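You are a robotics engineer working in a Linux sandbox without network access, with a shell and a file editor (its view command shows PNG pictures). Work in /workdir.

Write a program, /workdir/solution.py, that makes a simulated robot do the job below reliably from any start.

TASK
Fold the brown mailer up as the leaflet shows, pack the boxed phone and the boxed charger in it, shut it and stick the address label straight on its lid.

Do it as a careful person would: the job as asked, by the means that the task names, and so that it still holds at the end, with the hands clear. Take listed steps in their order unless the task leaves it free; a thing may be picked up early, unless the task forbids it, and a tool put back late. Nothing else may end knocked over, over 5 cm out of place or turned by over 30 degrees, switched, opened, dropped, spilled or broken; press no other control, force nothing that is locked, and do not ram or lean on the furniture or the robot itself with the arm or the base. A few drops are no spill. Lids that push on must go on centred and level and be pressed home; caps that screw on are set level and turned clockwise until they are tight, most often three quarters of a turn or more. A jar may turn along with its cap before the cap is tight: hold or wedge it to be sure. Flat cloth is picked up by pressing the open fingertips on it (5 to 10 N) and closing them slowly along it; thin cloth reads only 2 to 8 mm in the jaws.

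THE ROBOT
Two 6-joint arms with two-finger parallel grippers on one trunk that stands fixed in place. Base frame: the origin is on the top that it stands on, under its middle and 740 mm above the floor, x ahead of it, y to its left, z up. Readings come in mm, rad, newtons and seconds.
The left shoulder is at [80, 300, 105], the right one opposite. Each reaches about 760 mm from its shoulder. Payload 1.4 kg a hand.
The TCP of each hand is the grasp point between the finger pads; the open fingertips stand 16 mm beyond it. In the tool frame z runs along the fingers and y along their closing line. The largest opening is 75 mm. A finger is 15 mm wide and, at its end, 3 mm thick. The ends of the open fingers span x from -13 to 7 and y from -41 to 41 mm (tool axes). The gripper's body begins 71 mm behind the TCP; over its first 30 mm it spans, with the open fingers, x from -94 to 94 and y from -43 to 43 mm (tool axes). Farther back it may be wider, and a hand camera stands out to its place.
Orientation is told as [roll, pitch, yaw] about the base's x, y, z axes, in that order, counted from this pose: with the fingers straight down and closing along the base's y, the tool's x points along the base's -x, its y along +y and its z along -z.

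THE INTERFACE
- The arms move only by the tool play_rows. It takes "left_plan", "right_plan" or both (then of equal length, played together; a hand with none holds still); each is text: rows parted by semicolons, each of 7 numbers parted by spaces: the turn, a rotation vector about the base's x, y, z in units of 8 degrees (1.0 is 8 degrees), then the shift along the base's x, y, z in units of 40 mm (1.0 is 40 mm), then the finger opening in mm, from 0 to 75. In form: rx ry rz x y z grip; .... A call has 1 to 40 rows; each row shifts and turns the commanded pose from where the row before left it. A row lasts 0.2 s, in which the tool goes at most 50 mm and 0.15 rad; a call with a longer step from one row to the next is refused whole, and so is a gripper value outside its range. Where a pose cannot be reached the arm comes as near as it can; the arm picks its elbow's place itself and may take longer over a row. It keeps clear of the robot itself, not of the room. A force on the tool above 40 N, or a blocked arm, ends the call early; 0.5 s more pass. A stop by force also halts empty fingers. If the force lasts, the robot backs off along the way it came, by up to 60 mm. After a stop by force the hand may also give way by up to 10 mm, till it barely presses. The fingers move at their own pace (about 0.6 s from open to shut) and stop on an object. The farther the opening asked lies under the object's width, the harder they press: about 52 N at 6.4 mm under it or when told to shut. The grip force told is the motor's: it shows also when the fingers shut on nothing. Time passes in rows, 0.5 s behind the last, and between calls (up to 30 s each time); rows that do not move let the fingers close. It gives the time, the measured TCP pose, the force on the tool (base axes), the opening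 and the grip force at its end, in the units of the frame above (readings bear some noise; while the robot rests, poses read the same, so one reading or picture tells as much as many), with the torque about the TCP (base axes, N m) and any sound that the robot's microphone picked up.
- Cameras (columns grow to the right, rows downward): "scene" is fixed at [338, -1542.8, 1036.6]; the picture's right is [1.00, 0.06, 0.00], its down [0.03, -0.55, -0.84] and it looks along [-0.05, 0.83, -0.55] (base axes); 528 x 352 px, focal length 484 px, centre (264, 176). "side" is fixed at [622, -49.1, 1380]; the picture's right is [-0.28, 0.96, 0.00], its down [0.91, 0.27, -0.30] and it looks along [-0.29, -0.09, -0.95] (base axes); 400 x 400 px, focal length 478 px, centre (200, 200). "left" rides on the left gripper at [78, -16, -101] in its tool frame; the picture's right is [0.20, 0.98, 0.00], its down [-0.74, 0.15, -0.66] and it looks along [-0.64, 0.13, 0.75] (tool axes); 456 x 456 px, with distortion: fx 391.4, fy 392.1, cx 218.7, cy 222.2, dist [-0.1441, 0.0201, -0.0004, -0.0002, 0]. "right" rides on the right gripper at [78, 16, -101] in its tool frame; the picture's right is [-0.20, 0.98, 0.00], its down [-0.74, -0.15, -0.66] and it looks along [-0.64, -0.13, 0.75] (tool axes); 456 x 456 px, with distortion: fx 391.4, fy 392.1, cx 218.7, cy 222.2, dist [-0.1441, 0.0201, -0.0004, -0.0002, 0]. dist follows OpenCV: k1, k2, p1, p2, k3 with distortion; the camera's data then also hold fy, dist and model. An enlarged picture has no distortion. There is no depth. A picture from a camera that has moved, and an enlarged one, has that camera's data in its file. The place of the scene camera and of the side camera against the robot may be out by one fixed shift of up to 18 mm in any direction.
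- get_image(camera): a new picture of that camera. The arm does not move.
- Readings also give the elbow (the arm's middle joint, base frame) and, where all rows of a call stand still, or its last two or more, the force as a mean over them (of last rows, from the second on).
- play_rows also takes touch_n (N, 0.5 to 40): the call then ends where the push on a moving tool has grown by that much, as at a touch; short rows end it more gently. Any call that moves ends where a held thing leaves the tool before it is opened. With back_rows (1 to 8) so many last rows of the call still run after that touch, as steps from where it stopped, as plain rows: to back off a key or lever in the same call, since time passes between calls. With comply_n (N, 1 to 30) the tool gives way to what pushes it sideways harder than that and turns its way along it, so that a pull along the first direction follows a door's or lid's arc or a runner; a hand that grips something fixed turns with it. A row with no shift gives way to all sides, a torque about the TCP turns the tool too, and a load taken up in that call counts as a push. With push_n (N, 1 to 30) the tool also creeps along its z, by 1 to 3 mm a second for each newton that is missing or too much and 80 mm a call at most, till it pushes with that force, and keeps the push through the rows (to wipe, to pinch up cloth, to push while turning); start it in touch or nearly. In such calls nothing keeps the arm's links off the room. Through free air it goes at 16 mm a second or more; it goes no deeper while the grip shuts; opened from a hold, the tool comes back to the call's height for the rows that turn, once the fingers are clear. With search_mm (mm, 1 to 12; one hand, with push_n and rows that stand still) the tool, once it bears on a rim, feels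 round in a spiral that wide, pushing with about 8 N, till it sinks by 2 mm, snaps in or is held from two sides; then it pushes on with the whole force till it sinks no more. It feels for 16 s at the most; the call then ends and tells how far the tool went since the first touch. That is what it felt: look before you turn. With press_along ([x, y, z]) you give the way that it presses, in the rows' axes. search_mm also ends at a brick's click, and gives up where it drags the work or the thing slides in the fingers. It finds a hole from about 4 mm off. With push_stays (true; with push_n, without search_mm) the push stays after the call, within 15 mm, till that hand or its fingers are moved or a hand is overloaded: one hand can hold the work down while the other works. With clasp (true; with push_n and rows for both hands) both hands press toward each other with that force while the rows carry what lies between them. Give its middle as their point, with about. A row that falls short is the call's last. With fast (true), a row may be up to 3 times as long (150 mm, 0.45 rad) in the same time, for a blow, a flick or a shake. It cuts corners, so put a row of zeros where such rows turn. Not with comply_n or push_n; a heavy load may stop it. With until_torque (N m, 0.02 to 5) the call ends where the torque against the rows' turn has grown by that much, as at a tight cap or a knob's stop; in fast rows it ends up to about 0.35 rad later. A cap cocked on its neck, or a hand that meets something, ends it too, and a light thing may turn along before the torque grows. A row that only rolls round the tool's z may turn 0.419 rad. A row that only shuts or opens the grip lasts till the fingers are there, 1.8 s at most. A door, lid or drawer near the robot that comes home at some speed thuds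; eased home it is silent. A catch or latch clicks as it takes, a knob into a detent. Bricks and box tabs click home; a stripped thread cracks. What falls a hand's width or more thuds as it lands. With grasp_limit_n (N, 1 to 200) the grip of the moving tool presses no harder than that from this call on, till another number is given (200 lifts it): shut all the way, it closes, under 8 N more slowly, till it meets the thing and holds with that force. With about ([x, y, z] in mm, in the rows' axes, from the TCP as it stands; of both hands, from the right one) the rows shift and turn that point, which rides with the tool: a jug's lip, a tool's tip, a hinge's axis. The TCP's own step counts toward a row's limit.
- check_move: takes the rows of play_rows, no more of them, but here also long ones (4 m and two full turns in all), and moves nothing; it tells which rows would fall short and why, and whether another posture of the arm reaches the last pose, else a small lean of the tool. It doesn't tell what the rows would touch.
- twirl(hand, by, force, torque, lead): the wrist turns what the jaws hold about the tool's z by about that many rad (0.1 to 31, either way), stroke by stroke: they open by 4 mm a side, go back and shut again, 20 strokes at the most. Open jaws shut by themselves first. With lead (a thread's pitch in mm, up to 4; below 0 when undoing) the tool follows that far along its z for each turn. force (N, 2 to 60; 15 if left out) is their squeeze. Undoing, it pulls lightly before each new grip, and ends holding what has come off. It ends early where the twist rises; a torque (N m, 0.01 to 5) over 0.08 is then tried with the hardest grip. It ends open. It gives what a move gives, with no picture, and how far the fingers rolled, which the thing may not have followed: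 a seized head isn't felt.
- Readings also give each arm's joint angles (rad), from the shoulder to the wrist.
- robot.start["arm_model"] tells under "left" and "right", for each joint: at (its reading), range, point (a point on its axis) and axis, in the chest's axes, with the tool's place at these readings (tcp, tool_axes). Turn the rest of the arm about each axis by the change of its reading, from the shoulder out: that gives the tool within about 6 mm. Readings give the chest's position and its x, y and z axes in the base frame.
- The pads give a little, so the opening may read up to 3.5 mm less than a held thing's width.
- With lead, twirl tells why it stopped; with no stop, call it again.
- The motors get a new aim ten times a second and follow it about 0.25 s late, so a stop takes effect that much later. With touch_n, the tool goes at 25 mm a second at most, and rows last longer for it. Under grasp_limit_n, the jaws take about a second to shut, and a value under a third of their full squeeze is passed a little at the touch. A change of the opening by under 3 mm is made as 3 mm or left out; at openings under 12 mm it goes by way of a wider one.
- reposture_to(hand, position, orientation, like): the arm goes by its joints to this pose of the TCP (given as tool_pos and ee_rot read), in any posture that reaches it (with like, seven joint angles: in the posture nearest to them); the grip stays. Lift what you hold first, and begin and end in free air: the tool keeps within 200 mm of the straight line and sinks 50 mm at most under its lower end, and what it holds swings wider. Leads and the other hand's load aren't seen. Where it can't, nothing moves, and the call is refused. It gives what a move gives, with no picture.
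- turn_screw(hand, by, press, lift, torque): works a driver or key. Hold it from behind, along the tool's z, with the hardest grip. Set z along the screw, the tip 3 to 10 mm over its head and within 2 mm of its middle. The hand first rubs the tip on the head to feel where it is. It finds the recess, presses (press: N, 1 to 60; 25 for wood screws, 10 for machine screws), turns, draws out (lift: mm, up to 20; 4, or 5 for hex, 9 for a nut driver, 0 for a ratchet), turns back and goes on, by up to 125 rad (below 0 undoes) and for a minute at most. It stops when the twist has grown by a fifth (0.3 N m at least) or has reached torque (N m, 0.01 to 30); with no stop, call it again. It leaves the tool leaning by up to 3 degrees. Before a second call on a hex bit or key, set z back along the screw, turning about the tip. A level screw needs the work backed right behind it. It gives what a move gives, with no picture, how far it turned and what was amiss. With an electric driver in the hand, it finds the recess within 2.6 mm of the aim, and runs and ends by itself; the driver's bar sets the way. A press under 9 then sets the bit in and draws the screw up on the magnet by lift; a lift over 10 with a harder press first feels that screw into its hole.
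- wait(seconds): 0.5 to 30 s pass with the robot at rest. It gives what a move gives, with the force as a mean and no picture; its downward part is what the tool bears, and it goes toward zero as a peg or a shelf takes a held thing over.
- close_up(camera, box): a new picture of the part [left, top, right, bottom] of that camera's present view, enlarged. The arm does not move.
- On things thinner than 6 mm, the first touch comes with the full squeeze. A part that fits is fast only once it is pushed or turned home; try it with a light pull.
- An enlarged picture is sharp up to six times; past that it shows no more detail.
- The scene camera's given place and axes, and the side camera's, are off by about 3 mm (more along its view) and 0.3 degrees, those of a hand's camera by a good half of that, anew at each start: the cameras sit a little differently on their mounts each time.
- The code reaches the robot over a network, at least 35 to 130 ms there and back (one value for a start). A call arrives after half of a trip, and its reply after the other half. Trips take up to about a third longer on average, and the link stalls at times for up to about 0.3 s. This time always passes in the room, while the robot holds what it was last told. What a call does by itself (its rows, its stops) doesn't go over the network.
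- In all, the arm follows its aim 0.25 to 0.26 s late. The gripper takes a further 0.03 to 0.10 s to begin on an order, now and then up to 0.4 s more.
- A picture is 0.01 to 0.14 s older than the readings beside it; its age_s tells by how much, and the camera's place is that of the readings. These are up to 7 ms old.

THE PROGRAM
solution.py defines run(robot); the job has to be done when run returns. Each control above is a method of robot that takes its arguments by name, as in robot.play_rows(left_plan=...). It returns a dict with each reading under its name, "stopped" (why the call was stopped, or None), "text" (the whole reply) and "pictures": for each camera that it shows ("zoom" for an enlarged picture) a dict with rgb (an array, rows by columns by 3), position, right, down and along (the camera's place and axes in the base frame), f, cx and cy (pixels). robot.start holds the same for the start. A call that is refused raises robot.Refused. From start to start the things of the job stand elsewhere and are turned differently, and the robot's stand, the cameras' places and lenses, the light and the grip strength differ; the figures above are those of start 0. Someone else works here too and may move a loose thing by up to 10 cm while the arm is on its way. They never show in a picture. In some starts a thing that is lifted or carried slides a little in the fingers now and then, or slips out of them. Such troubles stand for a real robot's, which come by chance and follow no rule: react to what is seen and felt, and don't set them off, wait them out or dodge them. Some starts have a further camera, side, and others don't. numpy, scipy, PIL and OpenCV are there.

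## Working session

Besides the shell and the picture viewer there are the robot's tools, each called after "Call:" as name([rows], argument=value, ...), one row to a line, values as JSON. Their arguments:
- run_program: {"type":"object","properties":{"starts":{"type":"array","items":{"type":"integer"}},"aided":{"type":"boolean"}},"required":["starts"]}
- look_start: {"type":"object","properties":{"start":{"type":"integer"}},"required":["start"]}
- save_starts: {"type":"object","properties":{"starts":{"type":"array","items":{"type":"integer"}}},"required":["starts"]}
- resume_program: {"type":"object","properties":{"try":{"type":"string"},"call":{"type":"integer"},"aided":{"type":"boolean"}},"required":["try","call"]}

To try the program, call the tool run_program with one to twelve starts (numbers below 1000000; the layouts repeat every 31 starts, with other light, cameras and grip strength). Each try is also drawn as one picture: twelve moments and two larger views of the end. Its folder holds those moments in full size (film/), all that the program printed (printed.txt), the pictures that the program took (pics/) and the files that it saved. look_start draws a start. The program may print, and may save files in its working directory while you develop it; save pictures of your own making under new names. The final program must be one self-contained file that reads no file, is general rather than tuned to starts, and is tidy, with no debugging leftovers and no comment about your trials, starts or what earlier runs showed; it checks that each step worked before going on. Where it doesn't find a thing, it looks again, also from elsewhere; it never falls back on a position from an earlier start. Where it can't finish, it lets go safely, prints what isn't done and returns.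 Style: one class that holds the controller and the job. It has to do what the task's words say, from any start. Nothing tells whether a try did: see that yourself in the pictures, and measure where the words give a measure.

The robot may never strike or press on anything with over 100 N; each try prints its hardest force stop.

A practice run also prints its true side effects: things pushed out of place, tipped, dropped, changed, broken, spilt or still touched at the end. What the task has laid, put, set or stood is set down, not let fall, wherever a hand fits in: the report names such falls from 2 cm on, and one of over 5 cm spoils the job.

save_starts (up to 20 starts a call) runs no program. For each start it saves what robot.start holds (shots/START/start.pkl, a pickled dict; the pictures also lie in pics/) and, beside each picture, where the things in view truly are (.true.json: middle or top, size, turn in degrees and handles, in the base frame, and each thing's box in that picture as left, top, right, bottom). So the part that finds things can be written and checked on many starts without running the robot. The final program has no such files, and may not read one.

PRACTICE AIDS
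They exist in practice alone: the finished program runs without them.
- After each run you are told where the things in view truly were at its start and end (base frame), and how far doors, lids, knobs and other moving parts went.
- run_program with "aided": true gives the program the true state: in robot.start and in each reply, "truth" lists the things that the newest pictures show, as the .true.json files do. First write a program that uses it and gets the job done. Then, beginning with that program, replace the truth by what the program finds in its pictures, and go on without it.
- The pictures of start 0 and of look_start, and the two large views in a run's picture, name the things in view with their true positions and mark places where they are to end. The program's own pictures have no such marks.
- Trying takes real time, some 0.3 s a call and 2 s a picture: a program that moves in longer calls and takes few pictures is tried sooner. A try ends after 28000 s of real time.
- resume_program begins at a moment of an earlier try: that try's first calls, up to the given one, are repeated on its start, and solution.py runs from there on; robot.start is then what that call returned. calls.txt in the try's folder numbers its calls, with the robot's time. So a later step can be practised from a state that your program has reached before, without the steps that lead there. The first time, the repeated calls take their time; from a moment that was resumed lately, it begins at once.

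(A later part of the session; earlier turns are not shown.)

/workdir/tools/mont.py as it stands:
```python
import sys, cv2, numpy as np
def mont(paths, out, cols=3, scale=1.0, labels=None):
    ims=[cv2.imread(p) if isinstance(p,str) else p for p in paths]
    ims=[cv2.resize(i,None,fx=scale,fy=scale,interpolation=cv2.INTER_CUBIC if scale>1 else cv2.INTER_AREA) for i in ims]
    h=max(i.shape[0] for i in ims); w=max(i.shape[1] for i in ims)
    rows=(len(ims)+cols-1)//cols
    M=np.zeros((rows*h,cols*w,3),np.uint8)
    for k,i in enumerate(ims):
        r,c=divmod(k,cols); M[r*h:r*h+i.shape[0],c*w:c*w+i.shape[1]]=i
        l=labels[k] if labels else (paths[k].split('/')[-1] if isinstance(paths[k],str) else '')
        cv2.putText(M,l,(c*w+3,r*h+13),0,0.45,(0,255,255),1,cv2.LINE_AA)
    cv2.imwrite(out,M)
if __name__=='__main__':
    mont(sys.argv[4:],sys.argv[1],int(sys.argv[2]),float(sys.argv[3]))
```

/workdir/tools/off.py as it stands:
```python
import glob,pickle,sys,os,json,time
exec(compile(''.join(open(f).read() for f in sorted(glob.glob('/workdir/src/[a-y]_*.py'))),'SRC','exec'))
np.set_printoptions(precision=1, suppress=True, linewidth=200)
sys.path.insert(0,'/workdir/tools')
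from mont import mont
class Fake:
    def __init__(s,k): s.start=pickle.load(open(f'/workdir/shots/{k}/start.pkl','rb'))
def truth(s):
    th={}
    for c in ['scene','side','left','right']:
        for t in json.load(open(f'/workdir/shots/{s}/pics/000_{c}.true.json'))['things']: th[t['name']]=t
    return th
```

```bash
cd /workdir && cat src/d_see.py src/e_find.py src/z_dev.py; cat mk.sh
```

```text
    # ---------------------------------------------------------------- pictures

    def view(self, camera, picture):
        """A picture as the logarithms of its colours, at twice its size and blank where the robot is in the way."""
        rgb, focal, centre = picture['rgb'], vec(picture['f'], picture.get('fy', picture['f'])), vec(picture['cx'], picture['cy'])
        if 'dist' in picture:
            lens = np.array([[focal[0], 0, centre[0]], [0, focal[1], centre[1]], [0, 0, 1]])
            rgb = cv2.undistort(rgb, lens, np.array(picture['dist'], float))
        colour = cv2.resize(np.log(cv2.GaussianBlur(rgb.astype(np.float32), (0, 0), 0.7) + 6), None, fx=2, fy=2)
        view = Record(camera=camera, colour=colour, focal=2 * focal, centre=2 * centre, given=eye_of(picture),
                      joints=self.joints(camera) if camera in HANDS else None)
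        view.eye = self.eye(view)
        pixels = grid(*[np.arange(4, size, 8) for size in colour.shape[:2]])[:, ::-1]
        rays = rotate(view.eye, vec(*((pixels - view.centre) / view.focal).T, 1))
        stands = [(-z / 4, 0, z, 50 if z < 60 else 25) for z in range(0, 900, 30)]
        stands += [(*self.arms[hand].foot[:2], z, 42) for hand in HANDS for z in (10, 60, 110)]
        robot = hidden(view.eye[:3, 3], rays, np.vstack([stands, *map(self.balls_now, HANDS)]))
        robot = robot.reshape(len(range(4, len(colour), 8)), -1).astype(np.uint8)
        colour[cv2.resize(robot, colour.shape[1::-1], interpolation=cv2.INTER_NEAREST) > 0] = np.nan
        colour[[0, -1]] = colour[:, [0, -1]] = np.nan
        return view

    def eye(self, view):
        """Where the camera of a view truly stood."""
        if view.camera not in HANDS:
            return view.given @ from_six(self.errors[view.camera, 'fixed camera'])
        return self.correction(view.camera, view.joints) @ view.given @ from_six(self.errors[view.camera, 'hand camera'])

    def snap(self, camera):
        return self.view(camera, self.robot.get_image(camera=camera)['pictures'][camera])

    def zoom(self, camera, points, margin=30.0):
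        """An enlarged view of some points by a fixed camera."""
        picture = self.cameras[camera]
        size = np.array(picture['rgb'].shape[1::-1])
        local = apply(inverse(eye_of(picture)), points)
        pixels = picture['f'] * local[:, :2] / local[:, 2:] + (picture['cx'], picture['cy'])
        share = ((np.ptp(pixels, axis=0) / 2 + picture['f'] * margin / local[:, 2].mean()) / size).max()
        half = size * np.clip(share, 1 / 12, 1 / 2)
        middle = np.clip((pixels.min(0) + pixels.max(0)) / 2, half, size - half)
        reply = self.robot.close_up(camera=camera, box=[int(k) for k in (*middle - half, *middle + half)])
        return self.view(camera, reply['pictures']['zoom'])

    def park(self, hand, points, blocks=None, balls=None):
        """Take a hand to where it hides the least of some points from the fixed cameras, clear of blocks and balls."""
        heading, radius, height = grid(np.arange(-10, 100, 15) * OUTWARD[hand], (190, 250, 320), (170, 230, 290)).T
        places = self.arms[hand].foot + vec(radius * cos(heading), radius * sin(heading), height)
        axes = tool_axes(heading + 180, (radius + 1.6 * height - 470) / 7)
        poses = np.array([self.tool(hand), *tip_pose(axes, places)])
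        joints = self.solve(hand, poses)[0]
        shade = [hidden(eye, points - eye, self.balls(hand, poses, joints, self.grip[hand])).mean(-1)
                 for eye in (eye_of(self.cameras[camera])[:3, 3] for camera in self.fixed_cameras)]
        trouble = self.trouble(hand, poses, self.surroundings() if blocks is None else blocks, self.grip[hand],
                               self.balls_now(OTHER[hand]) if balls is None else balls, 15)
        best = np.argmin(np.dot((20, 10)[:len(shade)], shade) + norm(joints - joints[0]) / 2 + trouble / 20)
        if best:
            self.travel(hand, poses[best])

    # ---------------------------------------------------------------- outlines

    @staticmethod
    def flat_sheet():
        """Points on the edges of all panels, and a map of which panel lies at each half millimetre of the blank."""
        chart, edges = np.full((1300, 1300), 255, np.uint8), []
        for panel, (*_, corners) in enumerate(PANELS.values()):
            cv2.fillPoly(chart, [np.int32(2 * np.array(corners)[:, ::-1] + 650)], panel)
            edges += [(*point, *way, panel) for point, way in zip(*along_lines([*corners, corners[0]], 5))]
        edges = np.array(edges)
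        return Record(chart=chart, points=edges[:, :3], ways=edges[:, 3:6], panel=edges[:, 6].astype(int))

    def mailer_points(self, box=None, folds=None):
        panels = np.array(list(panel_poses({**self.folds, **(folds or {})}).values()))[self.sheet.panel]
        return apply(self.box if box is None else box, rotate(panels, self.sheet.points) + panels[:, :3, 3])

    def mailer_outline(self, view, box, folds):
        """The edges of the faces that a camera sees, with their insides to the left."""
        sheet, eye = self.sheet, view.eye[:3, 3]
        panels = box @ np.array(list(panel_poses(folds).values()))
        eyes = apply(inverse(panels), eye)
        facing = np.sign(eyes[sheet.panel, 2])
        own = panels[sheet.panel]
        points = rotate(own, sheet.points + np.cross(sheet.ways, WORLD[2, :3]) + vec(0, 0, CARD * (facing > 0))) + own[:, :3, 3]
        ways, sight = rotate(own, sheet.ways) * facing[:, None], unit(points - eye)

        def depths(probes):
            """How far behind each probe every panel lies in the line of sight; infinite where it does not."""
            rays = apply(inverse(panels), probes) - eyes[:, None]
            part = (CARD / 2 - eyes[:, None, 2]) / (rays[..., 2] + 1e-9)
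            x, y = np.moveaxis(np.clip(2 * (eyes[:, None] + part[..., None] * rays) + 650, 0, 1299).astype(int), -1, 0)[:2]
            return np.where(sheet.chart[x, y] == np.arange(len(panels))[:, None], (part - 1) * norm(probes - eye), np.inf)

        across = unit(np.cross(sight, ways))
        within, beyond = depths(points - 1.5 * across), depths(points + 3 * across).min(0)
        within[sheet.panel, np.arange(len(points))] = np.inf
        seen = (within.min(0) > -1) & (beyond > 8)
        return Record(points=points, ways=ways, seen=seen, tint=BROWN * np.isinf(beyond)[:, None],
                      shade=np.isfinite(beyond) / 0.3)

    @staticmethod
    def thing_outline(name, frame, spacing=5.0):
        lines = [(*point, *way, *tint) for corners, tint in LOOKS[name]
                 for point, way in zip(*along_lines(corners, spacing))]
        points, ways, tint = np.split(np.array(lines), 3, 1)
        return Record(points=apply(frame, points + vec(0, 0, SIZES[name][2])), ways=rotate(frame, ways), tint=tint,
                      seen=np.ones(len(lines), bool), shade=np.zeros(len(lines)))

    @staticmethod
    def edge_outline(*corners):
        points, ways = along_lines(corners, 8)
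        return Record(points=points, ways=ways, tint=np.tile(CREAM, (len(points), 1)), seen=np.ones(len(points), bool),
                      shade=np.zeros(len(points)))

    # ---------------------------------------------------------------- matching outlines to pictures

    @staticmethod
    def project(view, points):
        local = apply(inverse(view.eye), points)
        scale = view.focal / np.maximum(local[..., 2:], 1)
        return scale * local[..., :2] + view.centre, scale

    def contrast(self, view, outline, offsets, span, motion=WORLD):
        """How well the colours step across an outline shifted outward by each offset; NaN where it isn't seen.

        Also returns the outline's pixels and the pixel step of one millimetre outward.
        """
        points = apply(motion, outline.points)
        pixels, scale = self.project(view, points)
        ahead = unit(self.project(view, apply(motion, outline.points + outline.ways))[0] - pixels)
        outward = scale * vec(-ahead[..., 1], ahead[..., 0])
        colours = []
        for side in (-1, 1):
            spots = pixels[..., None, :] + outward[..., None, :] * (
                np.array(offsets)[:, None] + side * np.maximum(span, 3 / scale[..., None, :1]))
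            spots = np.clip(spots, 0, np.subtract(view.colour.shape[1::-1], 1)).astype(int)
            colours.append(view.colour[spots[..., 1], spots[..., 0]])
        step = colours[0] - colours[1]
        strength = (step * outline.tint[:, None]).sum(-1) + outline.shade[:, None] * abs(step @ BRIGHT)
        return np.where(outline.seen[:, None], strength, np.nan), pixels, outward

    def support(self, views, outline, slack=2.0):
        """The contrast, from 0 to 1, at each point of an outline that one of the views shows."""
        offsets = np.linspace(-slack, slack, 5)
        found = np.concatenate([self.contrast(view, outline(view), offsets, 2.0)[0].max(1) for view in views])
        return np.clip(found[np.isfinite(found)], 0, 1)

    def search(self, views, outline, motions, span):
        """The motion that takes an outline to where the views show it best."""
        scores = np.zeros(len(motions))
        for view in views:
            edges = outline(view)
            few = np.flatnonzero(edges.seen & (edges.shade == 0))
            edges = Record(**{key: part[few[::1 + len(few) // 60]] for key, part in vars(edges).items()})
            for first in range(0, len(motions), 2000):
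                strength = self.contrast(view, edges, [0], span, motions[first:first + 2000])[0]
                scores[first:first + 2000] += np.nansum(np.clip(strength, -0.5, 1) - 0.2, (1, 2))
        return motions[scores.argmax()]

    def fit(self, views, outline, spread, reaches):
        """The change, of about the given spread, that lays `outline(view, change)` on the edges in the views.

        Also returns how much the edges tell about it, as the inverse of its covariance.
        """
        change, prior = np.zeros(len(spread)), np.diag(np.asarray(spread, float) ** -2)
        for reach in reaches:
            slopes, misses, weights = [], [], []
            offsets = np.linspace(-reach, reach, 1 + 2 * min(30, int(2 * reach)))
            for view in views:
                strength, pixels, outward = self.contrast(view, outline(view, change), offsets, max(1.5, reach / 8))
                best = (np.nan_to_num(strength) * np.exp(-0.5 * (offsets / reach) ** 2)).argmax(1)
                peak = strength[np.arange(len(best)), best]
                found = (peak > 0.35) & (np.isfinite(strength).mean(1) > 0.6)
                moved = [self.project(view, outline(view, change + 0.2 * way).points)[0] for way in np.eye(len(change))]
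                slopes.append((((moved - pixels) * outward).sum(-1) / 0.2 / (outward ** 2).sum(-1).clip(1e-9)).T[found])
                misses.append(offsets[best][found])
                weights.append(np.minimum(peak[found], 1))
            slope, miss, weight = map(np.concatenate, (slopes, misses, weights))
            step = np.zeros(len(change))
            for width in np.geomspace(reach, max(1, reach / 5), 6):
                trust = weight / (1 + ((miss - slope @ step) / width) ** 2) / max(2, reach / 2) ** 2
                information = slope.T @ (slope * trust[:, None])
                step = np.linalg.solve(information + prior, slope.T @ (trust * miss) - prior @ change)
            change = change + step
        return change, information

    # ---------------------------------------------------------------- finding things

    def find_blank(self, view):
        """Take the flat blank to be where a view shows it, and return whether it does."""
        self.box = flat_pose(250, 0, 0)
        for xs, ys, yaws, span in ((range(-120, 140, 20), range(-480, 500, 20), range(0, 360, 8), 16),
                                   (range(-18, 19, 6), range(-18, 19, 6), range(-8, 9, 2), 6)):
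            motions = self.box @ flat_pose(*grid(xs, ys, yaws).T) @ inverse(self.box)
            self.box = self.search([view], lambda _: self.mailer_outline(view, self.box, {}), motions, span) @ self.box
        support = self.support([view], lambda _: self.mailer_outline(view, self.box, {}), 6)
        return len(support) > 100 and support.mean() > 0.5

    def sight(self, view, reaches):
        """The mailer's pose in a camera's frame, and the weights that its six numbers deserve."""
        seen = inverse(view.eye) @ self.box
        spread = (3, 3, 3, 12, 12, 12) if view.camera in HANDS else (0.4, 0.4, 1, 12, 12, 12)
        change, information = self.fit(
            [view], lambda _, change: self.mailer_outline(view, view.eye @ from_six(change) @ seen, self.folds),
            spread, reaches)
        seen = from_six(change) @ seen
        support = self.support([view], lambda _: self.mailer_outline(view, view.eye @ seen, self.folds))
        doubt = np.linalg.inv(information + 1e-4 * np.eye(6)) + np.diag(np.repeat((0.1, 0.6), 3) ** 2)
        return seen, np.linalg.cholesky(np.linalg.inv(doubt)).T * (len(support) > 40 and support.mean() > 0.6)

    def calibrate(self, views, reaches):
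        """Find the errors of the arms and the cameras, and the mailer's pose, that agree best with the views."""
        sights = [self.sight(view, reaches) for view in views]
        box, doubts = self.box, [DOUBTS[kind] for _, kind in self.errors]

        def misses(numbers):
            self.box = box @ flat_pose(*numbers[:3])
            self.errors = dict(zip(self.errors, numbers[3:].reshape(-1, 6)))
            shifts = [rotate(eye_of(self.cameras[name]), self.errors[name, 'fixed camera'][3:])
                      for name in self.fixed_cameras]
            seen = [weights @ six_numbers(inverse(self.eye(view)) @ self.box @ inverse(place))
                    for view, (place, weights) in zip(views, sights)]
            return np.concatenate([*[miss / (1 + miss @ miss / 20) ** 0.25 for miss in seen], numbers[:3] / 100,
                                   numbers[3:] / np.ravel(doubts), (shifts[0] - shifts[-1]) / 6])

        misses(least_squares(misses, np.concatenate([(0, 0, 0), *self.errors.values()]), max_nfev=6).x)
        for view in views:
            view.eye = self.eye(view)
        return [view for view, (_, weights) in zip(views, sights) if weights.any()]

    def viewpoints(self, hand, points, count):
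        """Unlike postures well over the table, in which a hand's camera sees many of some points."""
        x, y, z, camera, lean, roll = self.random.uniform((-100, -330, 95, 0, -45, -50), (230, 330, 240, 360, 40, 50),
                                                          (30000, 6)).T
        poses = tip_pose(tool_axes(camera, lean, roll), self.box[:3, 3] + vec(x, y, z))
        poses = poses[(self.solve(hand, poses)[1] > 10) & (norm(poses[:, :2, 3] - self.arms[hand].foot[:2]) > 240)][:2000]
        poses = poses[self.trouble(hand, poses, self.surroundings(), 0, self.balls_now(OTHER[hand]), 10) == 0]
        local = apply(inverse(poses @ self.hand_camera[hand]), points)
        x, y = np.moveaxis(local[..., :2] / np.maximum(local[..., 2:], 1), -1, 0)
        worth = np.minimum(0.7, ((abs(x) < 0.52) & (y > -0.52) & (y < 0.3) & (local[..., 2] < 550)).mean(1))
        joints, chosen, unlike = self.solve(hand, poses)[0], [], np.full(len(poses), 3.0)
        for _ in range(count):
            chosen.append(np.argmax(worth ** 1.5 * unlike))
            unlike = np.minimum(unlike, norm((joints - joints[chosen[-1]]) * (2, 2, 2, 1.5, 1.5, 0.5)))
        return poses[sorted(chosen, key=lambda k: joints[k, 5])]

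    def find_edge(self, views, ends, way, distances):
        """How far from a line, in the given direction, the views show an edge of the table; None if they don't."""
        way = vec(*way, 0)
        far = self.search(views, lambda _: self.edge_outline(*ends), shift(np.outer(distances, way)), 6)[:3, 3] @ way

        def outline(_, change=(0,)):
            return self.edge_outline(*(ends + (far + change[0]) * way[:2]))

        far += self.fit(views, outline, [10], (8, 4))[0][0]
        support = self.support(views, outline, 8)
        return far if len(support) > 15 and support.mean() > 0.6 else None

    def find_table(self, views):
        """Find the table's front edge, and its left end, where the wall stands."""
        self.edge = self.find_edge(views, [(0, -650), (0, self.wall)], (1, 0), range(250, 600, 4)) or self.edge
        self.wall = self.find_edge(views, [(min(self.edge, 600), 0), (-50, 0)], (0, 1), range(400, 1000, 4)) or self.wall

    def find_thing(self, name, views, near=None):
        """Look for a thing on the whole table, or near a pose. Returns whether the views show it."""
        frame = WORLD if near is None else near
        sweeps = [(range(40, 460, 12), range(-850, 620, 12), range(0, 360, 18), 9) if near is None else
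                  (range(-130, 131, 10), range(-130, 131, 10), range(0, 360, 12), 8),
                  (range(-12, 13, 3), range(-12, 13, 3), range(-16, 17, 4), 4)]
        for xs, ys, yaws, span in sweeps:
            motions = frame @ flat_pose(*grid(xs, ys, yaws).T) @ inverse(frame)
            frame = self.search(views, lambda _: self.thing_outline(name, frame, 16), motions, span) @ frame
        frame = frame @ flat_pose(*self.fit(
            views, lambda _, change: self.thing_outline(name, frame @ flat_pose(*change)), (6, 6, 6), (6, 3))[0])
        support = self.support(views, lambda _: self.thing_outline(name, frame), 3)
        found = len(support) > 30 and support.mean() > 0.65
        if found:
            self.things[name] = frame
            if name == 'label':
                self.things['feeder'] = frame @ shift((-LABEL_ON_FEEDER, 0, 0))
        return found

    def survey(self):
        """Find the blank, learn the arms' and the cameras' errors from it, and find the table's edge and the things."""
        views = [self.view(camera, picture) for camera, picture in self.cameras.items()]
        require(any(self.find_blank(view) for view in views if view.camera not in HANDS), 'the mailer was not found')
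        points = self.mailer_points()[::6]
        self.find_table(views)
        for hand in HANDS:
            self.park(hand, points)
        close = [self.zoom(camera, points) for camera in self.fixed_cameras]
        for hand in HANDS:
            for viewpoint in self.viewpoints(hand, points, 8):
                self.travel(hand, viewpoint, 0)
                close.append(self.snap(hand))
            self.park(hand, points)
        self.calibrate(close, (30, 20, 12, 6, 3))
        self.calibrate(close, (10, 5, 3))
        views += [self.snap(camera) for camera in self.fixed_cameras]
        for view in views:
            view.eye = self.eye(view)
        self.find_table(views + close)
        for name in LOOKS:
            self.find_thing(name, [view for view in views if view.camera not in HANDS])

import pickle, base64, traceback, zlib, time
np.set_printoptions(precision=1, suppress=True, linewidth=200)
SKIP=('left_','right_','time','chest','right joints','left joints','hardest press','stops so far')
NAMES={'front wall':'front','back wall':'back','lid':'lid','tuck flap':'flap'}
for w,s_ in(('left',-1),('right',1)):
    NAMES.update({w+' front ear':('front ear',s_),w+' back ear':('back ear',s_),w+' outer wall':('outer',s_),w+' wall top':('rim',s_),w+' inner wall':('inner',s_)})
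TN={'phone':'boxed phone','charger':'boxed charger','label':'address label','feeder':'label feeder'}
def short(k): return k if isinstance(k,str) else ''.join(w[0] for w in k[0].split())+'+-'[k[1]<0]
def true_state(truth,near):
    m=truth['brown mailer']; y=yaw_of(near); F={}
    for k,t in truth.items():
        if 'now' in t: F[NAMES.get(k) or (('wing',-1 if 'left' in k else 1) if 'left' in k or 'right' in k else 'flap')]=t['now'] or 0.
    return flat_pose(m['centre'][0],m['centre'][1],y+wrap(m['yaw']-90-y,180)),F
def xyy(M): return np.r_[M[:2,3],yaw_of(M)]
class Proxy:
    def __init__(s,robot,dev): s.r,s.d=robot,dev; s.start=robot.start; s.Refused=robot.Refused
    def __getattr__(s,name):
        def call(**k):
            r=getattr(s.r,name)(**k); s.d.n+=1; s.d.note(r); return r
        return call
class Dev(MailerJob):
    def __init__(s,robot):
        s.f=open('log.txt','w'); s.rec=[]; s.n=0; s.truth={}; s.shown=0; s.dry='dry' in vars(type(robot)); robot=Proxy(robot,s)
        if 'STATE' in globals():
            s.__dict__.update(pickle.loads(zlib.decompress(base64.b64decode(STATE)))); s.robot=robot; s.reading=robot.start; s.sheet=s.flat_sheet()
        else: MailerJob.__init__(s,robot)
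        s.note(robot.start)
    def log(s,*a): print(*a,file=s.f,flush=True)
    def at(s): return f"#{s.n} {s.reading['time']:.0f}s"
    def note(s,r):
        for t in r.get('truth',[]) or []: s.truth[t['name'].replace('brown mailer ','')]=dict(t,at=s.n)
    def take(s,r):
        MailerJob.take(s,r)
        extra=[l for l in r['text'].split('\n') if not l.startswith(SKIP) and 'changed by as much' not in l and l.strip()]
        key=re.sub(r'[-\d.]+','',' '.join(extra)); same=key==getattr(s,'key',''); s.key=key
        if extra and not same: s.log('   >>',s.at(),' | '.join(extra).replace(', approached as far as the arm can','').replace('; the commanded pose is now the measured one','').replace(' (the readings are from after the stop)','')[:200])
    def state(s,tag='',hands=HANDS):
        for h in hands:
            R=s.box[:3,:3].T
            s.log(f"{s.at()} {tag} {h[0]} tip{apply(inverse(s.box),s.tip(h))} lag{R@s.lag(h)} F{R@s.force(h)} w{s.opening(h)}")
    def view(s,cam,p):
        s.rec.append(dict(cam=cam,pic=dict(p,rgb=cv2.imencode('.png',p['rgb'][:,:,::-1])[1]),n=s.n,r={k:v for k,v in s.reading.items() if k not in('pictures','text','truth','arm_model')},truth=dict(s.truth),box=s.box,folds=dict(s.folds),things=dict(s.things),edge=s.edge,err=dict(s.errors),wall=s.wall))
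        return MailerJob.view(s,cam,p)
    def angles(s,tag=''):
        if 'brown mailer' not in s.truth: return s.log(f'  E{s.at()}',tag,xyy(s.box),' '.join(f'{short(k)}={v:.0f}' for k,v in s.folds.items() if abs(v)>3))
        B,F=true_state(s.truth,s.box); d=xyy(s.box)-xyy(B); d[2]=wrap(d[2])
        old=getattr(s,'F1',{}); s.F1=dict(F); s.F0=dict(F)
        s.log(f'  T{s.at()}',tag,xyy(B).round(),*['err',d.round()]*bool(norm(d)>2.5),*['TILT',s.truth['brown mailer']['tilt']]*bool(s.truth['brown mailer']['tilt']),' '.join(f"{short(k)}={F[k]:.0f}"+(f'({s.folds[k]-F[k]:+.0f})' if abs(s.folds[k]-F[k])>4.5 else '') for k in HINGES if k in F and max(abs(F[k]-old.get(k,0)),abs(s.folds[k]-F[k])-2)>2.5))
    def misses(s):
        out=[]
        for n,F in s.things.items():
            T=s.truth.get(TN.get(n))
            if T and n!='feeder': out.append(f"{n} {np.r_[F[:2,3]-T['centre'][:2],wrap(yaw_of(F)-T['yaw']+90*(n=='label'),180)]}")
        return ' '.join(out)
    def mark(s,name):
        s.wait(0.5)
        st={k:v for k,v in s.__dict__.items() if k not in('robot','f','rec','reading','shown','sheet','dry')}
        st['cameras']={k:dict(v,rgb=np.zeros(v['rgb'].shape,np.uint8)) for k,v in s.cameras.items()}
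        open(f'mark_{name}.txt','w').write(f'{s.n}\n'+base64.b64encode(zlib.compress(pickle.dumps(st))).decode())
    def sync(s,things=()):
        s.box,F=true_state(s.truth,s.box); s.folds.update(F)
        for n in things:
            x=s.truth.get(TN[n])
            if x: s.things[n]=flat_pose(*x['centre'][:2],x['yaw']-90*(n=='label')+90*(n!='label' and x['size'][1]>x['size'][0]))
            if n=='label': s.things['feeder']=s.things['label']@shift((-LABEL_ON_FEEDER,0,0))
    def survey(s):
        if s.box is not None: return
        MailerJob.survey(s); s.angles('survey'); s.log('  edge',round(s.edge),'wall',round(s.wall),s.misses())
        if CHEAT: s.sync(LOOKS)
    def look(s):
        MailerJob.look(s); s.angles()
        if CHEAT: s.sync()
    def look_at(s,name,hand):
        MailerJob.look_at(s,name,hand); s.log('  at',s.misses())
        if CHEAT: s.sync([name])
    def carry(s,grips,boxes):
        s.log(s.at(),'carry',*[f'{h[0]}{apply(g,TIP).round()}' for h,g in grips.items()],'to',xyy(boxes[-1]).round()); return MailerJob.carry(s,grips,boxes)
    def peek(s,tag,hand):
        s.zoom('side',s.mailer_points()[::6]); R=s.box[:3,:3].T
        s.log(f"   {s.at()} {tag} {hand[0]}{apply(inverse(s.box),s.tip(hand)).round()} lag{(R@s.lag(hand)).round()} F{(R@s.force(hand)).round()} w{s.opening(hand):.0f}",s.changes())
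    def changes(s):
        if 'brown mailer' not in s.truth: return ''
        B,F=true_state(s.truth,s.box); old=getattr(s,'F0',{}); d=xyy(inverse(s.box)@B); out=[f'box{d.round()}']*bool(norm(d)>2.5)+[f'{short(k)}={v:.0f}' for k,v in F.items() if abs(v-old.get(k,0))>1.5]
        s.F0={**old,**{k:v for k,v in F.items() if abs(v-old.get(k,0))>1.5}}; return ' '.join(out+['TILT']*bool(s.truth['brown mailer']['tilt']))
    def latch(s,task):
        s.loud=PEEK; MailerJob.latch(s,task); s.loud=False
    def move(s,hand,*a,**k):
        r=MailerJob.move(s,hand,*a,**k)
        if getattr(s,'loud',0): s.peek('mv',hand)
        return r
    def follow(s,task):
        H=task.hold; s.log(s.at(),'do',task.hand[0],f'cost {task.cost:.1f}/{task.way.cost:.1f}',*([] if H is None else ['hold',apply(inverse(task.box)@H,TIP).round(),'z',(inverse(task.box)@H)[:3,2]]))
        for k,at in enumerate(task.way.stops):
            if (at.firm or at.then) and PEEK:
                def then(task,old=at.then,k=k):
                    if old: old(task)
                    s.peek(f's{k}',task.hand)
                task.way.stops[k]=Record(**dict(vars(at),then=then))
        MailerJob.follow(s,task)
    def carry_out(s,step,later):
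        if step.done(): return
        s.k=getattr(s,'k',0)+1; s.mark(f'{s.k:02}'); s.log(f'== {s.k}',step.name,s.at())
        if s.k>LAST: raise KeyboardInterrupt
        MailerJob.carry_out(s,step,later)
CHEAT=True; PEEK=False; LAST=99
def exp(c): c.work()
def tb():
    import sys; e=sys.exc_info(); return 'EXC '+repr(e[1])[:200]+' '+'>'.join(f'{f.name}:{f.lineno}' for f in traceback.extract_tb(e[2])[1:])
def run(robot):
    c=Dev(robot); t=time.time()
    try: exp(c)
    except BaseException: c.log(tb())
    finally: c.log('end',c.at(),f'real {time.time()-t:.0f} cpu {time.process_time():.0f}'); pickle.dump(c.rec,open('rec.pkl','wb'))
#!/bin/bash
# mk.sh experiment.py [mark file]
cd /workdir; cat src/[a-y]_*.py src/z_dev.py $1 > solution.py
if [ -n "$2" ]; then echo "STATE='$(tail -1 $2)'" >> solution.py; echo "resume $(dirname $2) call $(head -1 $2)"; fi
python3 -m py_compile solution.py
```

```bash
cd /workdir && wc -l dev/*.py tools/*.py && cat dev/x9.py | cut -c1-220 | head -120; cat show.sh sh.sh
```

```text
    5 dev/blank.py
  102 dev/ctl.py
   28 dev/e1.py
   26 dev/e2.py
   20 dev/e3.py
   25 dev/e4.py
   21 dev/e5.py
   58 dev/fit1.py
   14 dev/flapmap.py
  399 dev/h.py
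   30 dev/help.py
   77 dev/kin.py
   25 dev/maps.py
    1 dev/model0.py
   11 dev/reach.py
   19 dev/rect.py
   17 dev/t1.py
   16 dev/t2.py
   14 dev/t3.py
   12 dev/v1.py
   22 dev/v2.py
   36 dev/v3.py
   36 dev/v3b.py
   21 dev/wingmap.py
   18 dev/x1.py
   13 dev/x2.py
   20 dev/x3.py
   15 dev/x4.py
    5 dev/x5.py
    4 dev/x6.py
   10 dev/x7.py
    4 dev/x8.py
   34 dev/x9.py
   14 dev/y1.py
   18 dev/y2.py
    1 dev/y3.py
   10 tools/cal.py
   42 tools/dry.py
   14 tools/mont.py
   12 tools/off.py
   25 tools/sim.py
    7 tools/sub.py
 1301 total
def exp(c):
    setup(c); things(c)
    R=tool_axes(110,15); P=c.box@tip_pose(R,[-20,0,7])
    c.travel('left',up(P,25),60); c.move('left',P)
    c.move('left',rest=5,push_n=8); c.nudge('left',[60,0,0],step=4,rest=2,push_n=8,tag='drag'); rise(c,'left',25)
    c.see('drag',show=False); c.sync()
    hold(c,'left',(-40,55),tool_axes(110,15),20,0)
    Y=-45; g=(10,10,10); h='right'
    arc=lambda a,r:vec(66.4+r*cos(a),Y,r*sin(a))
    H=tool_axes(180,-35,45)
    W=plan(c,h,[([160,Y,30],H,g,{}),([150,Y,-15],H,g,{}),([116,Y,-15],H,g,{})]+[(arc(a,48)+[-14*sin(a),0,0],tool_axes(180,-35+a*0.3,45-a*0.1),g,{}) for a in (0,20,40,60,80,100,120)]+[(arc(a,48)+3*vec(sin(a),0,-cos(a))-[1
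    c.travel(h,W[0],0); c.move(h,*W[1:],step=8,tag='145'); c.see('145',show=False)
    flatten(c,h,1)
    rise(c,h,30); c.nudge(h,[70,0,40],step=10); rise(c,'left',60); c.see('off'); c.sync(); away(c,h)
    carry2(c,'left',flat_pose(328,101,100),30,1,10); c.see('S2',show=False); c.sync(); c.mark('S2')
    back(c)
def back(c):
    h='right'
    hold(c,'left',(28,10),tool_axes(90,10,-12),20,0)
    g=(10,10,10); H=tool_axes(90,0,56); Y=-82
    arc=lambda a,r,Y=Y:vec(-66.4-r*cos(a),Y,r*sin(a))
    lid=lambda a,r:vec(-126+10*(a>80)-r*cos(a),Y+25,22*min(1,a/100)+r*sin(a))
    sk=['back','lid','flap',('wing',1),('wing',-1),('back ear',1),('back ear',-1)]
    W=plan(c,h,[([-345,Y+25,25],H,g,{}),([-340,Y+25,-18],H,g,{}),([-292,Y+25,-18],H,g,{})]+[(lid(a,r),H,g,{}) for a,r in((10,160),(30,148),(50,130),(64,112),(90,98),(120,92))],skip=sk)
    c.travel(h,W[0],0); c.move(h,*W[1:],step=10,tag='lid'); c.see('lid',c=(-100,0,60),rad=200); c.take(c.robot.wait(seconds=3))
    W=plan(c,h,[(lid(60,95),H,g,{}),([-175,Y,30],H,g,{}),([-155,Y,-10],H,g,{}),([-110,Y,-10],H,g,{})]+[(arc(a,44,np.interp(a,[25,100],[Y,-35]))+[10*sin(a),0,0],H,g,{}) for a in(25,45,65,85,100,115)]+[(arc(a,48,-35)+3*vec
    c.move(h,*W[:3],step=10,tag='down'); c.see('down',c=(-100,0,60),rad=200)
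    if not c.move(h,W[3],step=6,tag='under'): return
    c.see('under',c=(-100,0,60),rad=200,show=False)
    c.move(h,*W[4:],step=8,tag='130'); c.see('130',c=(-50,0,100),rad=200); c.mark('130')
    c.anchor(h); c.nudge(h,[0,0,-16],step=6,tag='bear'); c.see('bear',show=False)
    c.anchor('left'); c.nudge('left',[0,0,20],step=10); c.nudge('left',c.box[:3,:3]@vec(25,0,55),step=10); c.nudge('left',c.box[:3,:3]@vec(120,0,30),step=15); c.state('free',[h]); c.see('free')
    flatten(c,h,-1)
    c.anchor(h); c.nudge(h,c.box[:3,:3]@vec(-25,0,22),step=6); c.nudge(h,c.box[:3,:3]@vec(-80,0,0),step=10); c.see('off'); c.sync(); c.mark('back')
#!/bin/bash
# show.sh [cols] [scale] : log and named pictures of the latest run
cd /workdir; d=$(ls -d runs/* | tail -1); grep -v "plan.*[lr] \(0/0.[0-9] *\)*$" $d/log.txt | cut -c1-260
ls $d/v_*.png >/dev/null 2>&1 && python3 tools/mont.py view/a.png ${1:-4} ${2:-0.8} $d/v_*.png
#!/bin/bash
./show.sh $1 $2 | sed 's/be-=[0-9]*?* fe-=[0-9]*?* //; s/be+=[0-9]*?* fe+=[0-9]*?* //; s/[ior][+-]=[0-9]*?* //g' | grep -v "^  plan  [lr] 0/0.[0-9]$"
```

```bash
cd /workdir && cut -c1-240 dev/h.py | head -150; cat tools/sim.py tools/dry.py tools/mont.py
```

```text
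def setup(c,k=13,edge=398):
    if k in OFF: c.joint_offset={'left':np.array(OFF[k][0]),'right':np.array(OFF[k][1])}
    c.anchor(*HANDS); c.sync(); c.edge=edge
    for n,m in(('feeder','label feeder'),('phone','boxed phone'),('charger','boxed charger')):
        if m in c.truth: t=c.truth[m]; c.things[n]=(flat_pose(*t['centre'][:2],t['yaw']),np.array(t['size']))
def up(P,z): return shift(0,0,z)@P
def plan(c,h,stops,opening=0,point=TIP,tag='',skip=(),other=True,**kw):
    "stops: (place in box frame, axes in box frame, give, folds)"
    out=[]; info=[]
    for p,R,give,folds in stops:
        P,t,d=c.reach(h,apply(c.box,p),c.box[:3,:3]@R,give,c.surroundings(folds=folds,skip=skip),point,opening=opening,other=c.balls_now(OTHER[h]) if other else None,**kw)
        out.append(P); info.append(f'{t:.0f}/{d:.1f}')
    c.log('  plan',tag,h[0],' '.join(info)); return out
def hold(c,h,p,R,force=20,grip=50,give=(10,15,30),other=False):
    P,=plan(c,h,[([*p,CARD+4],R,give,{})],grip,tag='hold',also=[(0,0,25)],other=other)
    c.travel(h,up(P,25),grip); c.move(h,P); c.move(h,rest=9,push_n=force,press_along=[0,0,-1],push_stays=True,tag='hold')
def rise(c,h,z=30,grip=None):
    c.anchor(h); c.nudge(h,[0,0,z],step=12,grip=grip); c.anchor(h)
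def away(c,h):
    s=1 if h=='left' else -1
    c.travel(h,tip_pose(tool_axes(180,20),[330,s*330,170]))
def grab_wall(c,h,Y,side,lean=10,depth=28):
    a=c.folds['front']
    P,=plan(c,h,[([66.4+(63-depth)*cos(a),Y,64.5-depth],tool_axes(90*side,lean),(0,20,0),{})],40,tag='grab',skip=['front'],also=[(0,0,45)])
    c.travel(h,up(P,45),40); c.move(h,P,step=10); c.move(h,grip=0,tag='grabbed')
def carry(c,h,boxes,lift=7,side=1,lean=10):
    G=inverse(c.box)@c.aim[h]; W=[]
    for B in boxes: W.append(up(B@G,lift))
    c.move(h,up(c.aim[h],lift),step=5); c.move(h,*W,step=10); c.move(h,boxes[-1]@G,step=4,tag='carried'); c.box=boxes[-1]
def carry2(c,h,goal,Y,side,lean,depth=28):
    a=c.folds['front']; G=tip_pose(tool_axes(90*side,lean),[66.4+(63-depth)*cos(a),Y,64.5-depth])
    c.log('  carry trouble',[round(c.trouble(h,between(c.box,goal,t)@G,c.surroundings(between(c.box,goal,t),skip=['front']),0,c.balls_now(OTHER[h]))) for t in(0,.5,1)])
    P=c.box@G; c.travel(h,up(P,45),40); c.move(h,P,step=10); c.move(h,grip=0)
    c.move(h,up(P,7),step=5); c.move(h,*[up(between(c.box,goal,t)@G,7) for t in(.25,.5,.75,1)],step=10); c.move(h,goal@G,step=4); c.box=goal
    c.move(h,grip=30); rise(c,h,50)
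def side_axes(s,phi,lean): return rotation([-s*phi,0,0])@tool_axes(0,lean)
def ear(c,h,s,f,last=145,phi=40,lean=20,show=True):
    n=('front ear' if f>0 else 'back ear',s); g=(10,15,20)
    at=lambda e,r=42,hh=38,off=4:apply(panel_pose(n,{**c.folds,n:e}),[f*(66.4+hh),s*(104.8+r),-off])
    R=side_axes(s,phi,lean)
    W=plan(c,h,[(at(0,60,70,30),R,g,{}),(at(0,off=28),R,g,{})]+[(at(e),R,g,{n:e}) for e in np.linspace(0,last,7)]+[(at(last-70,50,75),R,g,{n:85})],skip=[n],tag=short(n))
    c.travel(h,W[0],0); c.move(h,*W[1:9],step=8,tag='ear'); c.strain(h,W[8],most=15,within=2); c.state('ear',[h]); c.see('ear',rad=170,show=show)
    c.move(h,W[7],W[6],W[9],step=10); c.see('ear off',rad=170,show=False); c.sync()
def ear(c,h,s,f,last=150,lean=20,show=True,secs=0):
    n=('front ear' if f>0 else 'back ear',s); g=(10,15,20)
    at=lambda e,r=50,hh=16,off=4:apply(panel_pose(n,{**c.folds,n:e}),[f*(66.4+hh),s*(104.8+r),-off])
    R=lambda e:side_axes(s,np.interp(e,[60,130],[52,25]),lean)
    W=plan(c,h,[(at(min(0,c.folds[n]),60,60,30),R(0),g,{}),(at(min(0,c.folds[n]),off=25),R(0),g,{})]+[(at(e,hh=np.interp(e,[60,130],[16,24])),R(e),g,{n:e}) for e in np.linspace(0,last,7)]+[(at(last-70,50,75),R(130),g,{n:85})],skip=[n],tag=s
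    c.travel(h,W[0],0); c.move(h,*W[1:9],step=8,tag='ear'); c.strain(h,W[8],most=15,within=2); c.state('ear',[h]); c.see('ear',rad=170,show=show)
    if secs: c.take(c.robot.wait(seconds=secs))
    c.move(h,W[7],W[6],W[9],step=10); c.see('ear off',rad=170,show=False); c.sync()
def things(c):
    for n,m in(('feeder','label feeder'),('phone','boxed phone'),('charger','boxed charger'),('label','address label')):
        if m in c.truth: t=c.truth[m]; c.things[n]=(flat_pose(*t['centre'][:2],t['yaw']),np.array([*t['size'][:2],78 if n=='label' else t['size'][2]]))

def local(c,h): return apply(inverse(c.box),c.tip(h))
def crease(c,h,f,Y,goal=153,secs=10):
    n='front' if f>0 else 'back'; g=(10,10,10); H=lambda r:tool_axes(90,0,-f*r)
    arc=lambda a,r:vec(f*(66.4+r*cos(a)),Y,r*sin(a))
    W=plan(c,h,[([f*125,Y,30],H(56),g,{})]+[(arc(a,44)-[f*8*sin(a),0,0],H(56),g,{}) for a in(65,85,100,115)]+[(arc(a,48)+3*vec(f*sin(a),0,-cos(a))-[f*10,0,0],H(45),g,{}) for a in(130,140)],skip=[n,'lid','flap',('wing',1),('wing',-1),(n+' ea
    c.travel(h,W[0],0); c.move(h,*W[1:],step=10,tag='in')
    for k in range(10):
        p=local(c,h); a=np.degrees(np.arctan2(p[2]-1.5,f*p[0]-66.4))
        if a>goal or norm(c.force(h))>28: break
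        c.nudge(h,c.box[:3,:3]@vec(-f*0.6,0,-0.8)*np.clip(1.3*(goal+1-a),2,8),step=4)
    c.state(f'polar {a:.0f}',[h]); c.take(c.robot.wait(seconds=secs)); c.see('held',show=False)
    c.move(h,*W[:0:-1],W[0],step=10); c.see('off',show=False)
def stand_lid(c,h,s,bend=22):
    g=(10,10,15); R=side_axes(s,78,-5); sk=['lid','back',('wing',s),('back ear',s),'flap']
    at=lambda b,l,off:apply(panel_pose('lid',{'back':b,'lid':l}),[-129.3-45,s*72,-off])
    b,l=c.folds['back'],c.folds['lid']
    W=plan(c,h,[(at(b,l,30)+[0,s*110,0],R,g,{}),(at(b,l,25),R,g,{}),(at(90,l,7),R,g,{'back':90}),(at(90,0,7),R,g,{'back':90,'lid':0}),(at(90,bend,7),R,g,{'back':90,'lid':bend})],skip=sk,tag='lid')
    c.travel(h,W[0],0); c.move(h,*W[1:],step=8); c.strain(h,W[-1],most=15,within=2); c.state('lid',[h]); c.see('lid',rad=200)
    c.move(h,W[3],W[2],W[0],step=10); c.see('lid off',show=False); c.sync()
def nudge_front(c,h,s):
    g=(10,15,20); R=side_axes(s,30,25)
    W=plan(c,h,[([105,s*75,75],R,g,{}),([100,s*75,45],R,g,{}),([66,s*75,45],R,g,{})],skip=['front',('front ear',s)],tag='nudge')
    c.travel(h,W[0],0); c.move(h,*W[1:],step=8,tag='nudge'); c.see('nudge',show=False); c.move(h,W[1],W[0],step=10); c.see('nudge off',show=False); c.sync()
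def side(c,h,s,X=-20,X2=None,lean=22,u=112):
    g=(0,12,0); sk=[(n,s) for n in('outer','rim','inner','front ear','back ear')]; X2=X if X2 is None else X2
    R=lambda phi:side_axes(s,phi,lean)
    arc=lambda a,r=103:[X+(X2-X)*min(1,a/50),s*(108.2+r*cos(a)-14*sin(a)*(a<60)),1.5+r*sin(a)]
    W=plan(c,h,[([X,s*265,25],R(54),g,{}),([X,s*260,-12],R(54),g,{}),([X,s*212,-12],R(54),g,{})]+[(arc(a),R(54),g,{}) for a in(10,30,50,70,88)],skip=sk,tag='side')
    c.travel(h,W[0],0); c.move(h,*W[1:],step=8,tag='raised'); c.see('raised',rad=170)
    if c.truth[('left' if s<0 else 'right')+' outer wall']['now']<40: return
    for U,L in(((84,94),(124,54)),((72,78),(u+3,44)),((69,62),(u,40)),((73,48),(u,35)),((82,37),(u,31)),((92,31),(u-1,30))):
        d=np.subtract(L,U); w=norm(d); phi=np.degrees(np.arctan2(-d[1],d[0]))
        P,=plan(c,h,[([X2,s*L[0],L[1]],R(phi),g,{})],w,point=(-3,-s*w/2,16),skip=sk,tag=f'phi {phi:.0f} w {w:.0f}')
        lag=apply(c.aim[h],TIP)-c.tip(h)
        if not c.move(h,shift(0.7*lag)@P,grip=[w],step=5): c.move(h,P,grip=[w],step=5)
        c.strain(h,P,most=18,within=2,tries=2); c.state('roll',[h]); c.see(f'roll{U[1]}',rad=150,show=U[1]<40)
    P,=plan(c,h,[([X2,s*105,30],R(0),g,{})],10,skip=sk)
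    c.mark('rolled')
    if not c.move(h,P,grip=0,step=5,rest=3,tag='squeeze'): c.move(h,P,grip=0,step=5,rest=3,tag='squeeze')
    c.see('squeeze',rad=150)
    c.move(h,grip=30); rise(c,h,60); c.see('off',rad=170)

def flatten(c,h,f,goal=158,secs=10,tag=''):
    "press a leaning wall down"
    for k in range(12):
        F=c.box[:3,:3].T@c.force(h); p=local(c,h)+0.3*F; a=np.degrees(np.arctan2(p[2]-1.5,f*p[0]-66.4))-3
        if a>goal or norm(F)>30: break
        c.nudge(h,c.box[:3,:3]@vec(-f*0.3,0,-0.95)*np.clip(1.1*(goal+1-a),2,7),step=4)
    c.state(f'{tag} est {a:.0f}',[h]); c.take(c.robot.wait(seconds=secs)); c.see('held',show=False)
def ear(c,h,s,f,last=150,lean=20,show=False,secs=10):
    n=('front ear' if f>0 else 'back ear',s); g=(10,15,20); w={n[0].split()[0]:90}; e0=min(0,c.folds[n])
    at=lambda e,r=50,hh=16,off=4:apply(panel_pose(n,{**w,n:e}),[f*(66.4+hh),s*(104.8+r),-off])
    R=lambda e:side_axes(s,np.interp(e,[60,130],[52,25]),lean)
    W=plan(c,h,[(at(e0,60,70,32),R(0),g,{}),(at(e0,off=28),R(0),g,{})]+[(at(e,hh=np.interp(e,[60,130],[16,24])),R(e),g,{n:e}) for e in np.linspace(e0,last,8)]+[(at(last-70,50,75),R(130),g,{n:85})],skip=[n],tag=short(n))
    c.travel(h,W[0],0); c.move(h,*W[1:10],step=8); c.strain(h,W[9],most=15,within=2); c.state('ear',[h]); c.see('ear',rad=170,show=show)
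    if secs: c.take(c.robot.wait(seconds=secs))
    c.move(h,W[8],W[7],W[10],step=10); c.see('ear off',rad=170,show=False); c.sync()

def overfold(c,h,f,Y,R,goal=160,secs=10):
    n='front' if f>0 else 'back'; g=(10,12,12); a0=c.folds[n]
    arc=lambda a,r,off=0:vec(f*(66.4+r*cos(a)+off*sin(a)),Y,1.5+r*sin(a)-off*cos(a))
    W=plan(c,h,[(arc(a0,50,35)+[0,0,10],R(a0),g,{})]+[(arc(a,48,-4),R(a),g,{}) for a in np.linspace(a0,140,6)],skip=[n,'lid','flap',('wing',1),('wing',-1),(n+' ear',1),(n+' ear',-1)],tag='over')
    c.travel(h,W[0],0); c.move(h,*W[1:],step=10)
    for k in range(12):
        F=c.box[:3,:3].T@c.force(h); p=local(c,h)+0.3*F; u=vec(f*p[0]-66.4,p[2]-1.5); a=bearing(u)
        if a>goal or norm(F)>28: break
        d=arc(min(goal+2,a+9),48)-p; d[1]=0
        c.nudge(h,c.box[:3,:3]@(d*1.3),step=4)
    c.state(f'est {a:.0f} k {k}',[h]); c.take(c.robot.wait(seconds=secs)); c.see('held',c=(0,0,60))
    c.move(h,*W[::-1],step=10); c.see('off',show=False); c.sync()

def bear(c,h,f,goal,secs=10,r=50):
    arc=lambda a:vec(f*(66.4+r*cos(a)),0,1.5+r*sin(a))
    for k in range(12):
        F=c.box[:3,:3].T@c.force(h); p=local(c,h)+0.3*F; u=vec(f*p[0]-66.4,p[2]-1.5); a=bearing(u)
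        if a>goal-1 or norm(F)>28: break
        d=arc(min(goal+1,a+8))-p; d[1]=0
        c.nudge(h,c.box[:3,:3]@(d*1.3),step=4)
    c.state(f'est {a:.0f} k {k}'); c.take(c.robot.wait(seconds=secs)); c.see('held',c=(0,0,60),show=False)
def overfold(c,h,f,Y,R,goal=160,secs=10):
    n='front' if f>0 else 'back'; g=(10,12,12); a0=c.folds[n]
    arc=lambda a,r,off=0:vec(f*(66.4+r*cos(a)+off*sin(a)),Y,1.5+r*sin(a)-off*cos(a))
    W=plan(c,h,[(arc(a0,50,35)+[0,0,10],R(a0),g,{})]+[(arc(a,50,-2),R(a),g,{}) for a in np.linspace(a0,135,6)],skip=[n,'lid','flap',('wing',1),('wing',-1),(n+' ear',1),(n+' ear',-1)],tag='over')
    c.travel(h,W[0],0); c.move(h,*W[1:],step=10); bear(c,h,f,goal,secs)
    c.move(h,*W[::-1],step=10); c.see('off',show=False); c.sync()

def keep_on(c,h,*path,**k):
    for _ in range(3):
        if c.move(h,*path,**k): return True
        if 'left the tool' not in c.reading['text']: return False
        path=path[-1:]
def side(c,h,s,X=-15,X2=15,lean=25,u=112):
    g=(0,12,0); sk=[(n,s) for n in('outer','rim','inner','front ear','back ear')]
    R=lambda phi:side_axes(s,phi,lean)
    arc=lambda a,r=103:[X+(X2-X)*min(1,a/50),s*(108.2+r*cos(a)-14*sin(a)*(a<60)),1.5+r*sin(a)]
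# planning-only simulation: python3 tools/sim.py K...
exec(open('/workdir/tools/off.py').read())
WALL={0:632,4:728,6:780,13:636,19:540,21:648,30:572,7:480}
def xyy(M): return np.r_[M[:2,3],yaw_of(M)].round()
class Sim(MailerJob):
    def __init__(s,k):
        super().__init__(Fake(k)); t=truth(k); m=t['brown mailer']; s.k=k; s.out=[]
        s.box=flat_pose(*m['centre'][:2],wrap(m['yaw']-90,180)); s.edge={6:365,15:365,13:398}.get(k,410); s.wall=WALL.get(k,436)
        for n,q,d in(('phone','boxed phone',0),('charger','boxed charger',0),('label','address label',90)):
            x=t[q]; s.things[n]=flat_pose(*x['centre'][:2],x['yaw']-d+90*(n!='label' and x['size'][1]>x['size'][0]))
        s.things['feeder']=s.things['label']@shift((-LABEL_ON_FEEDER,0,0))
    def survey(s): pass
    def look(s): pass
    def carry(s,grips,boxes): s.box=boxes[-1]; s.out.append(f'C{"".join(h[0] for h in grips)}{xyy(s.box)}'); return True
    def follow(s,task): s.folds.update(task.way.result); s.out.append(f'{s.name}:{task.hand[0]}{task.cost:.0f}'); s.last=task
    def pack(s,name,task): s.follow(task); s.packed.append(name); del s.things[name]
    def label(s,task): s.follow(task); s.packed.append('label')
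    def carry_out(s,step,later):
        s.name=''.join(w[:4] for w in step.name.split() if w not in('the','a','an','in','on','wall'))[-8:]; MailerJob.carry_out(s,step,later)
if __name__=='__main__':
  for k in map(int,sys.argv[1:]):
    c=Sim(k); t=time.time()
    try: c.work()
    except RuntimeError as e: c.out.append(f'!!{c.name} {e}')
    print(k,f'{time.time()-t:.0f}s',' '.join(c.out).replace('.','').replace('[ ','[').replace('  ',' ').replace('  ',' '),flush=True)
# dry run of solution.py on a perfect, contact-free robot with a perfect job: python3 tools/dry.py START
import sys,os,pickle,json,numpy as np
k=int(sys.argv[1]); G={}; os.makedirs('/tmp/dry',exist_ok=True); os.chdir('/tmp/dry'); exec(open('/workdir/solution.py').read(),G)
from scipy.spatial.transform import Rotation as Rot
WALL={0:632,4:728,6:780,13:636,19:540,21:648,30:572,7:480}
class Robot:
    dry=1
    class Refused(Exception): pass
    def __init__(s):
        s.start=pickle.load(open(f'/workdir/shots/{k}/start.pkl','rb')); th={}
        for c in ['scene','side','left','right']:
            for t in json.load(open(f'/workdir/shots/{k}/pics/000_{c}.true.json'))['things']: th[t['name']]=t
        s.j=G['MailerJob'](s); s.P={h:s.j.read_pose(h) for h in G['HANDS']}; s.r=dict(s.start,text=''); s.start['truth']=list(th.values())
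    def upd(s):
        for h,P in s.P.items():
            q=s.j.solve(h,P)[0]; s.r[h+'_joint angles']=np.insert(q,2,0); s.r[h+'_tool_pos']=P[:3,3].copy(); s.r[h+'_ee_rot']=Rot.from_matrix(P[:3,:3]@G['TOOL_DOWN']).as_euler('xyz')
    def play_rows(s,left_plan=None,right_plan=None,**kw):
        s.r=dict(s.r)
        for h,p in(('left',left_plan),('right',right_plan)):
            for row in (p.split(';') if p else []):
                v=np.array(row.split(),float); assert np.linalg.norm(v[:3])*8<8.6 and np.linalg.norm(v[3:6])<1.25 and 0<=v[6]<=75,row
                s.P[h]=G['pose'](G['rotation'](v[:3]*8)@s.P[h][:3,:3],s.P[h][:3,3]+v[3:6]*40); s.r[h+'_gripper_width']=v[6]+5*(v[6] in(40,50))
        s.r['time']+=0.5+0.2*len((left_plan or right_plan).split(';')); s.upd(); return s.r
    def wait(s,seconds): s.r['time']+=seconds; return s.r
    def close_up(s,camera,box): return dict(s.r,pictures={'zoom':s.start['pictures'][camera]})
    def get_image(s,camera): return dict(s.r,pictures={camera:s.start['pictures'][camera]})
D=G['Dev']
def survey(s):
    m=s.truth['brown mailer']; s.box=G['flat_pose'](*m['centre'][:2],G['wrap'](m['yaw']-90,180)); s.sync(G['LOOKS']); s.edge={6:365,15:365,13:398}.get(k,410); s.wall=WALL.get(k,436); G['CHEAT']=False; s.truth={}; G['LAST']=99
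    s.robot.r.start['truth']=[]; s.robot.r.r.pop('truth',None)
def look(s):
    for h in G['HANDS']: s.park(h,s.mailer_points()[::6])
S0=D.survey
def both(s):
    if len(sys.argv)>2:
        try: S0(s)
        except RuntimeError as e: s.log('SURVEY',e)
        s.errors={k:v*0 for k,v in s.errors.items()}; s.anchor('left','right')
    survey(s)
D.survey=both; D.look=look; D.look_at=lambda *a:None; D.mark=lambda *a:None
G['run'](Robot())
print(''.join(l for l in open('log.txt') if not l.startswith(('  T#','MARK'))))
import sys, cv2, numpy as np
def mont(paths, out, cols=3, scale=1.0, labels=None):
    ims=[cv2.imread(p) if isinstance(p,str) else p for p in paths]
    ims=[cv2.resize(i,None,fx=scale,fy=scale,interpolation=cv2.INTER_CUBIC if scale>1 else cv2.INTER_AREA) for i in ims]
    h=max(i.shape[0] for i in ims); w=max(i.shape[1] for i in ims)
    rows=(len(ims)+cols-1)//cols
    M=np.zeros((rows*h,cols*w,3),np.uint8)
    for k,i in enumerate(ims):
        r,c=divmod(k,cols); M[r*h:r*h+i.shape[0],c*w:c*w+i.shape[1]]=i
        l=labels[k] if labels else (paths[k].split('/')[-1] if isinstance(paths[k],str) else '')
        cv2.putText(M,l,(c*w+3,r*h+13),0,0.45,(0,255,255),1,cv2.LINE_AA)
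    cv2.imwrite(out,M)
if __name__=='__main__':
    mont(sys.argv[4:],sys.argv[1],int(sys.argv[2]),float(sys.argv[3]))
```

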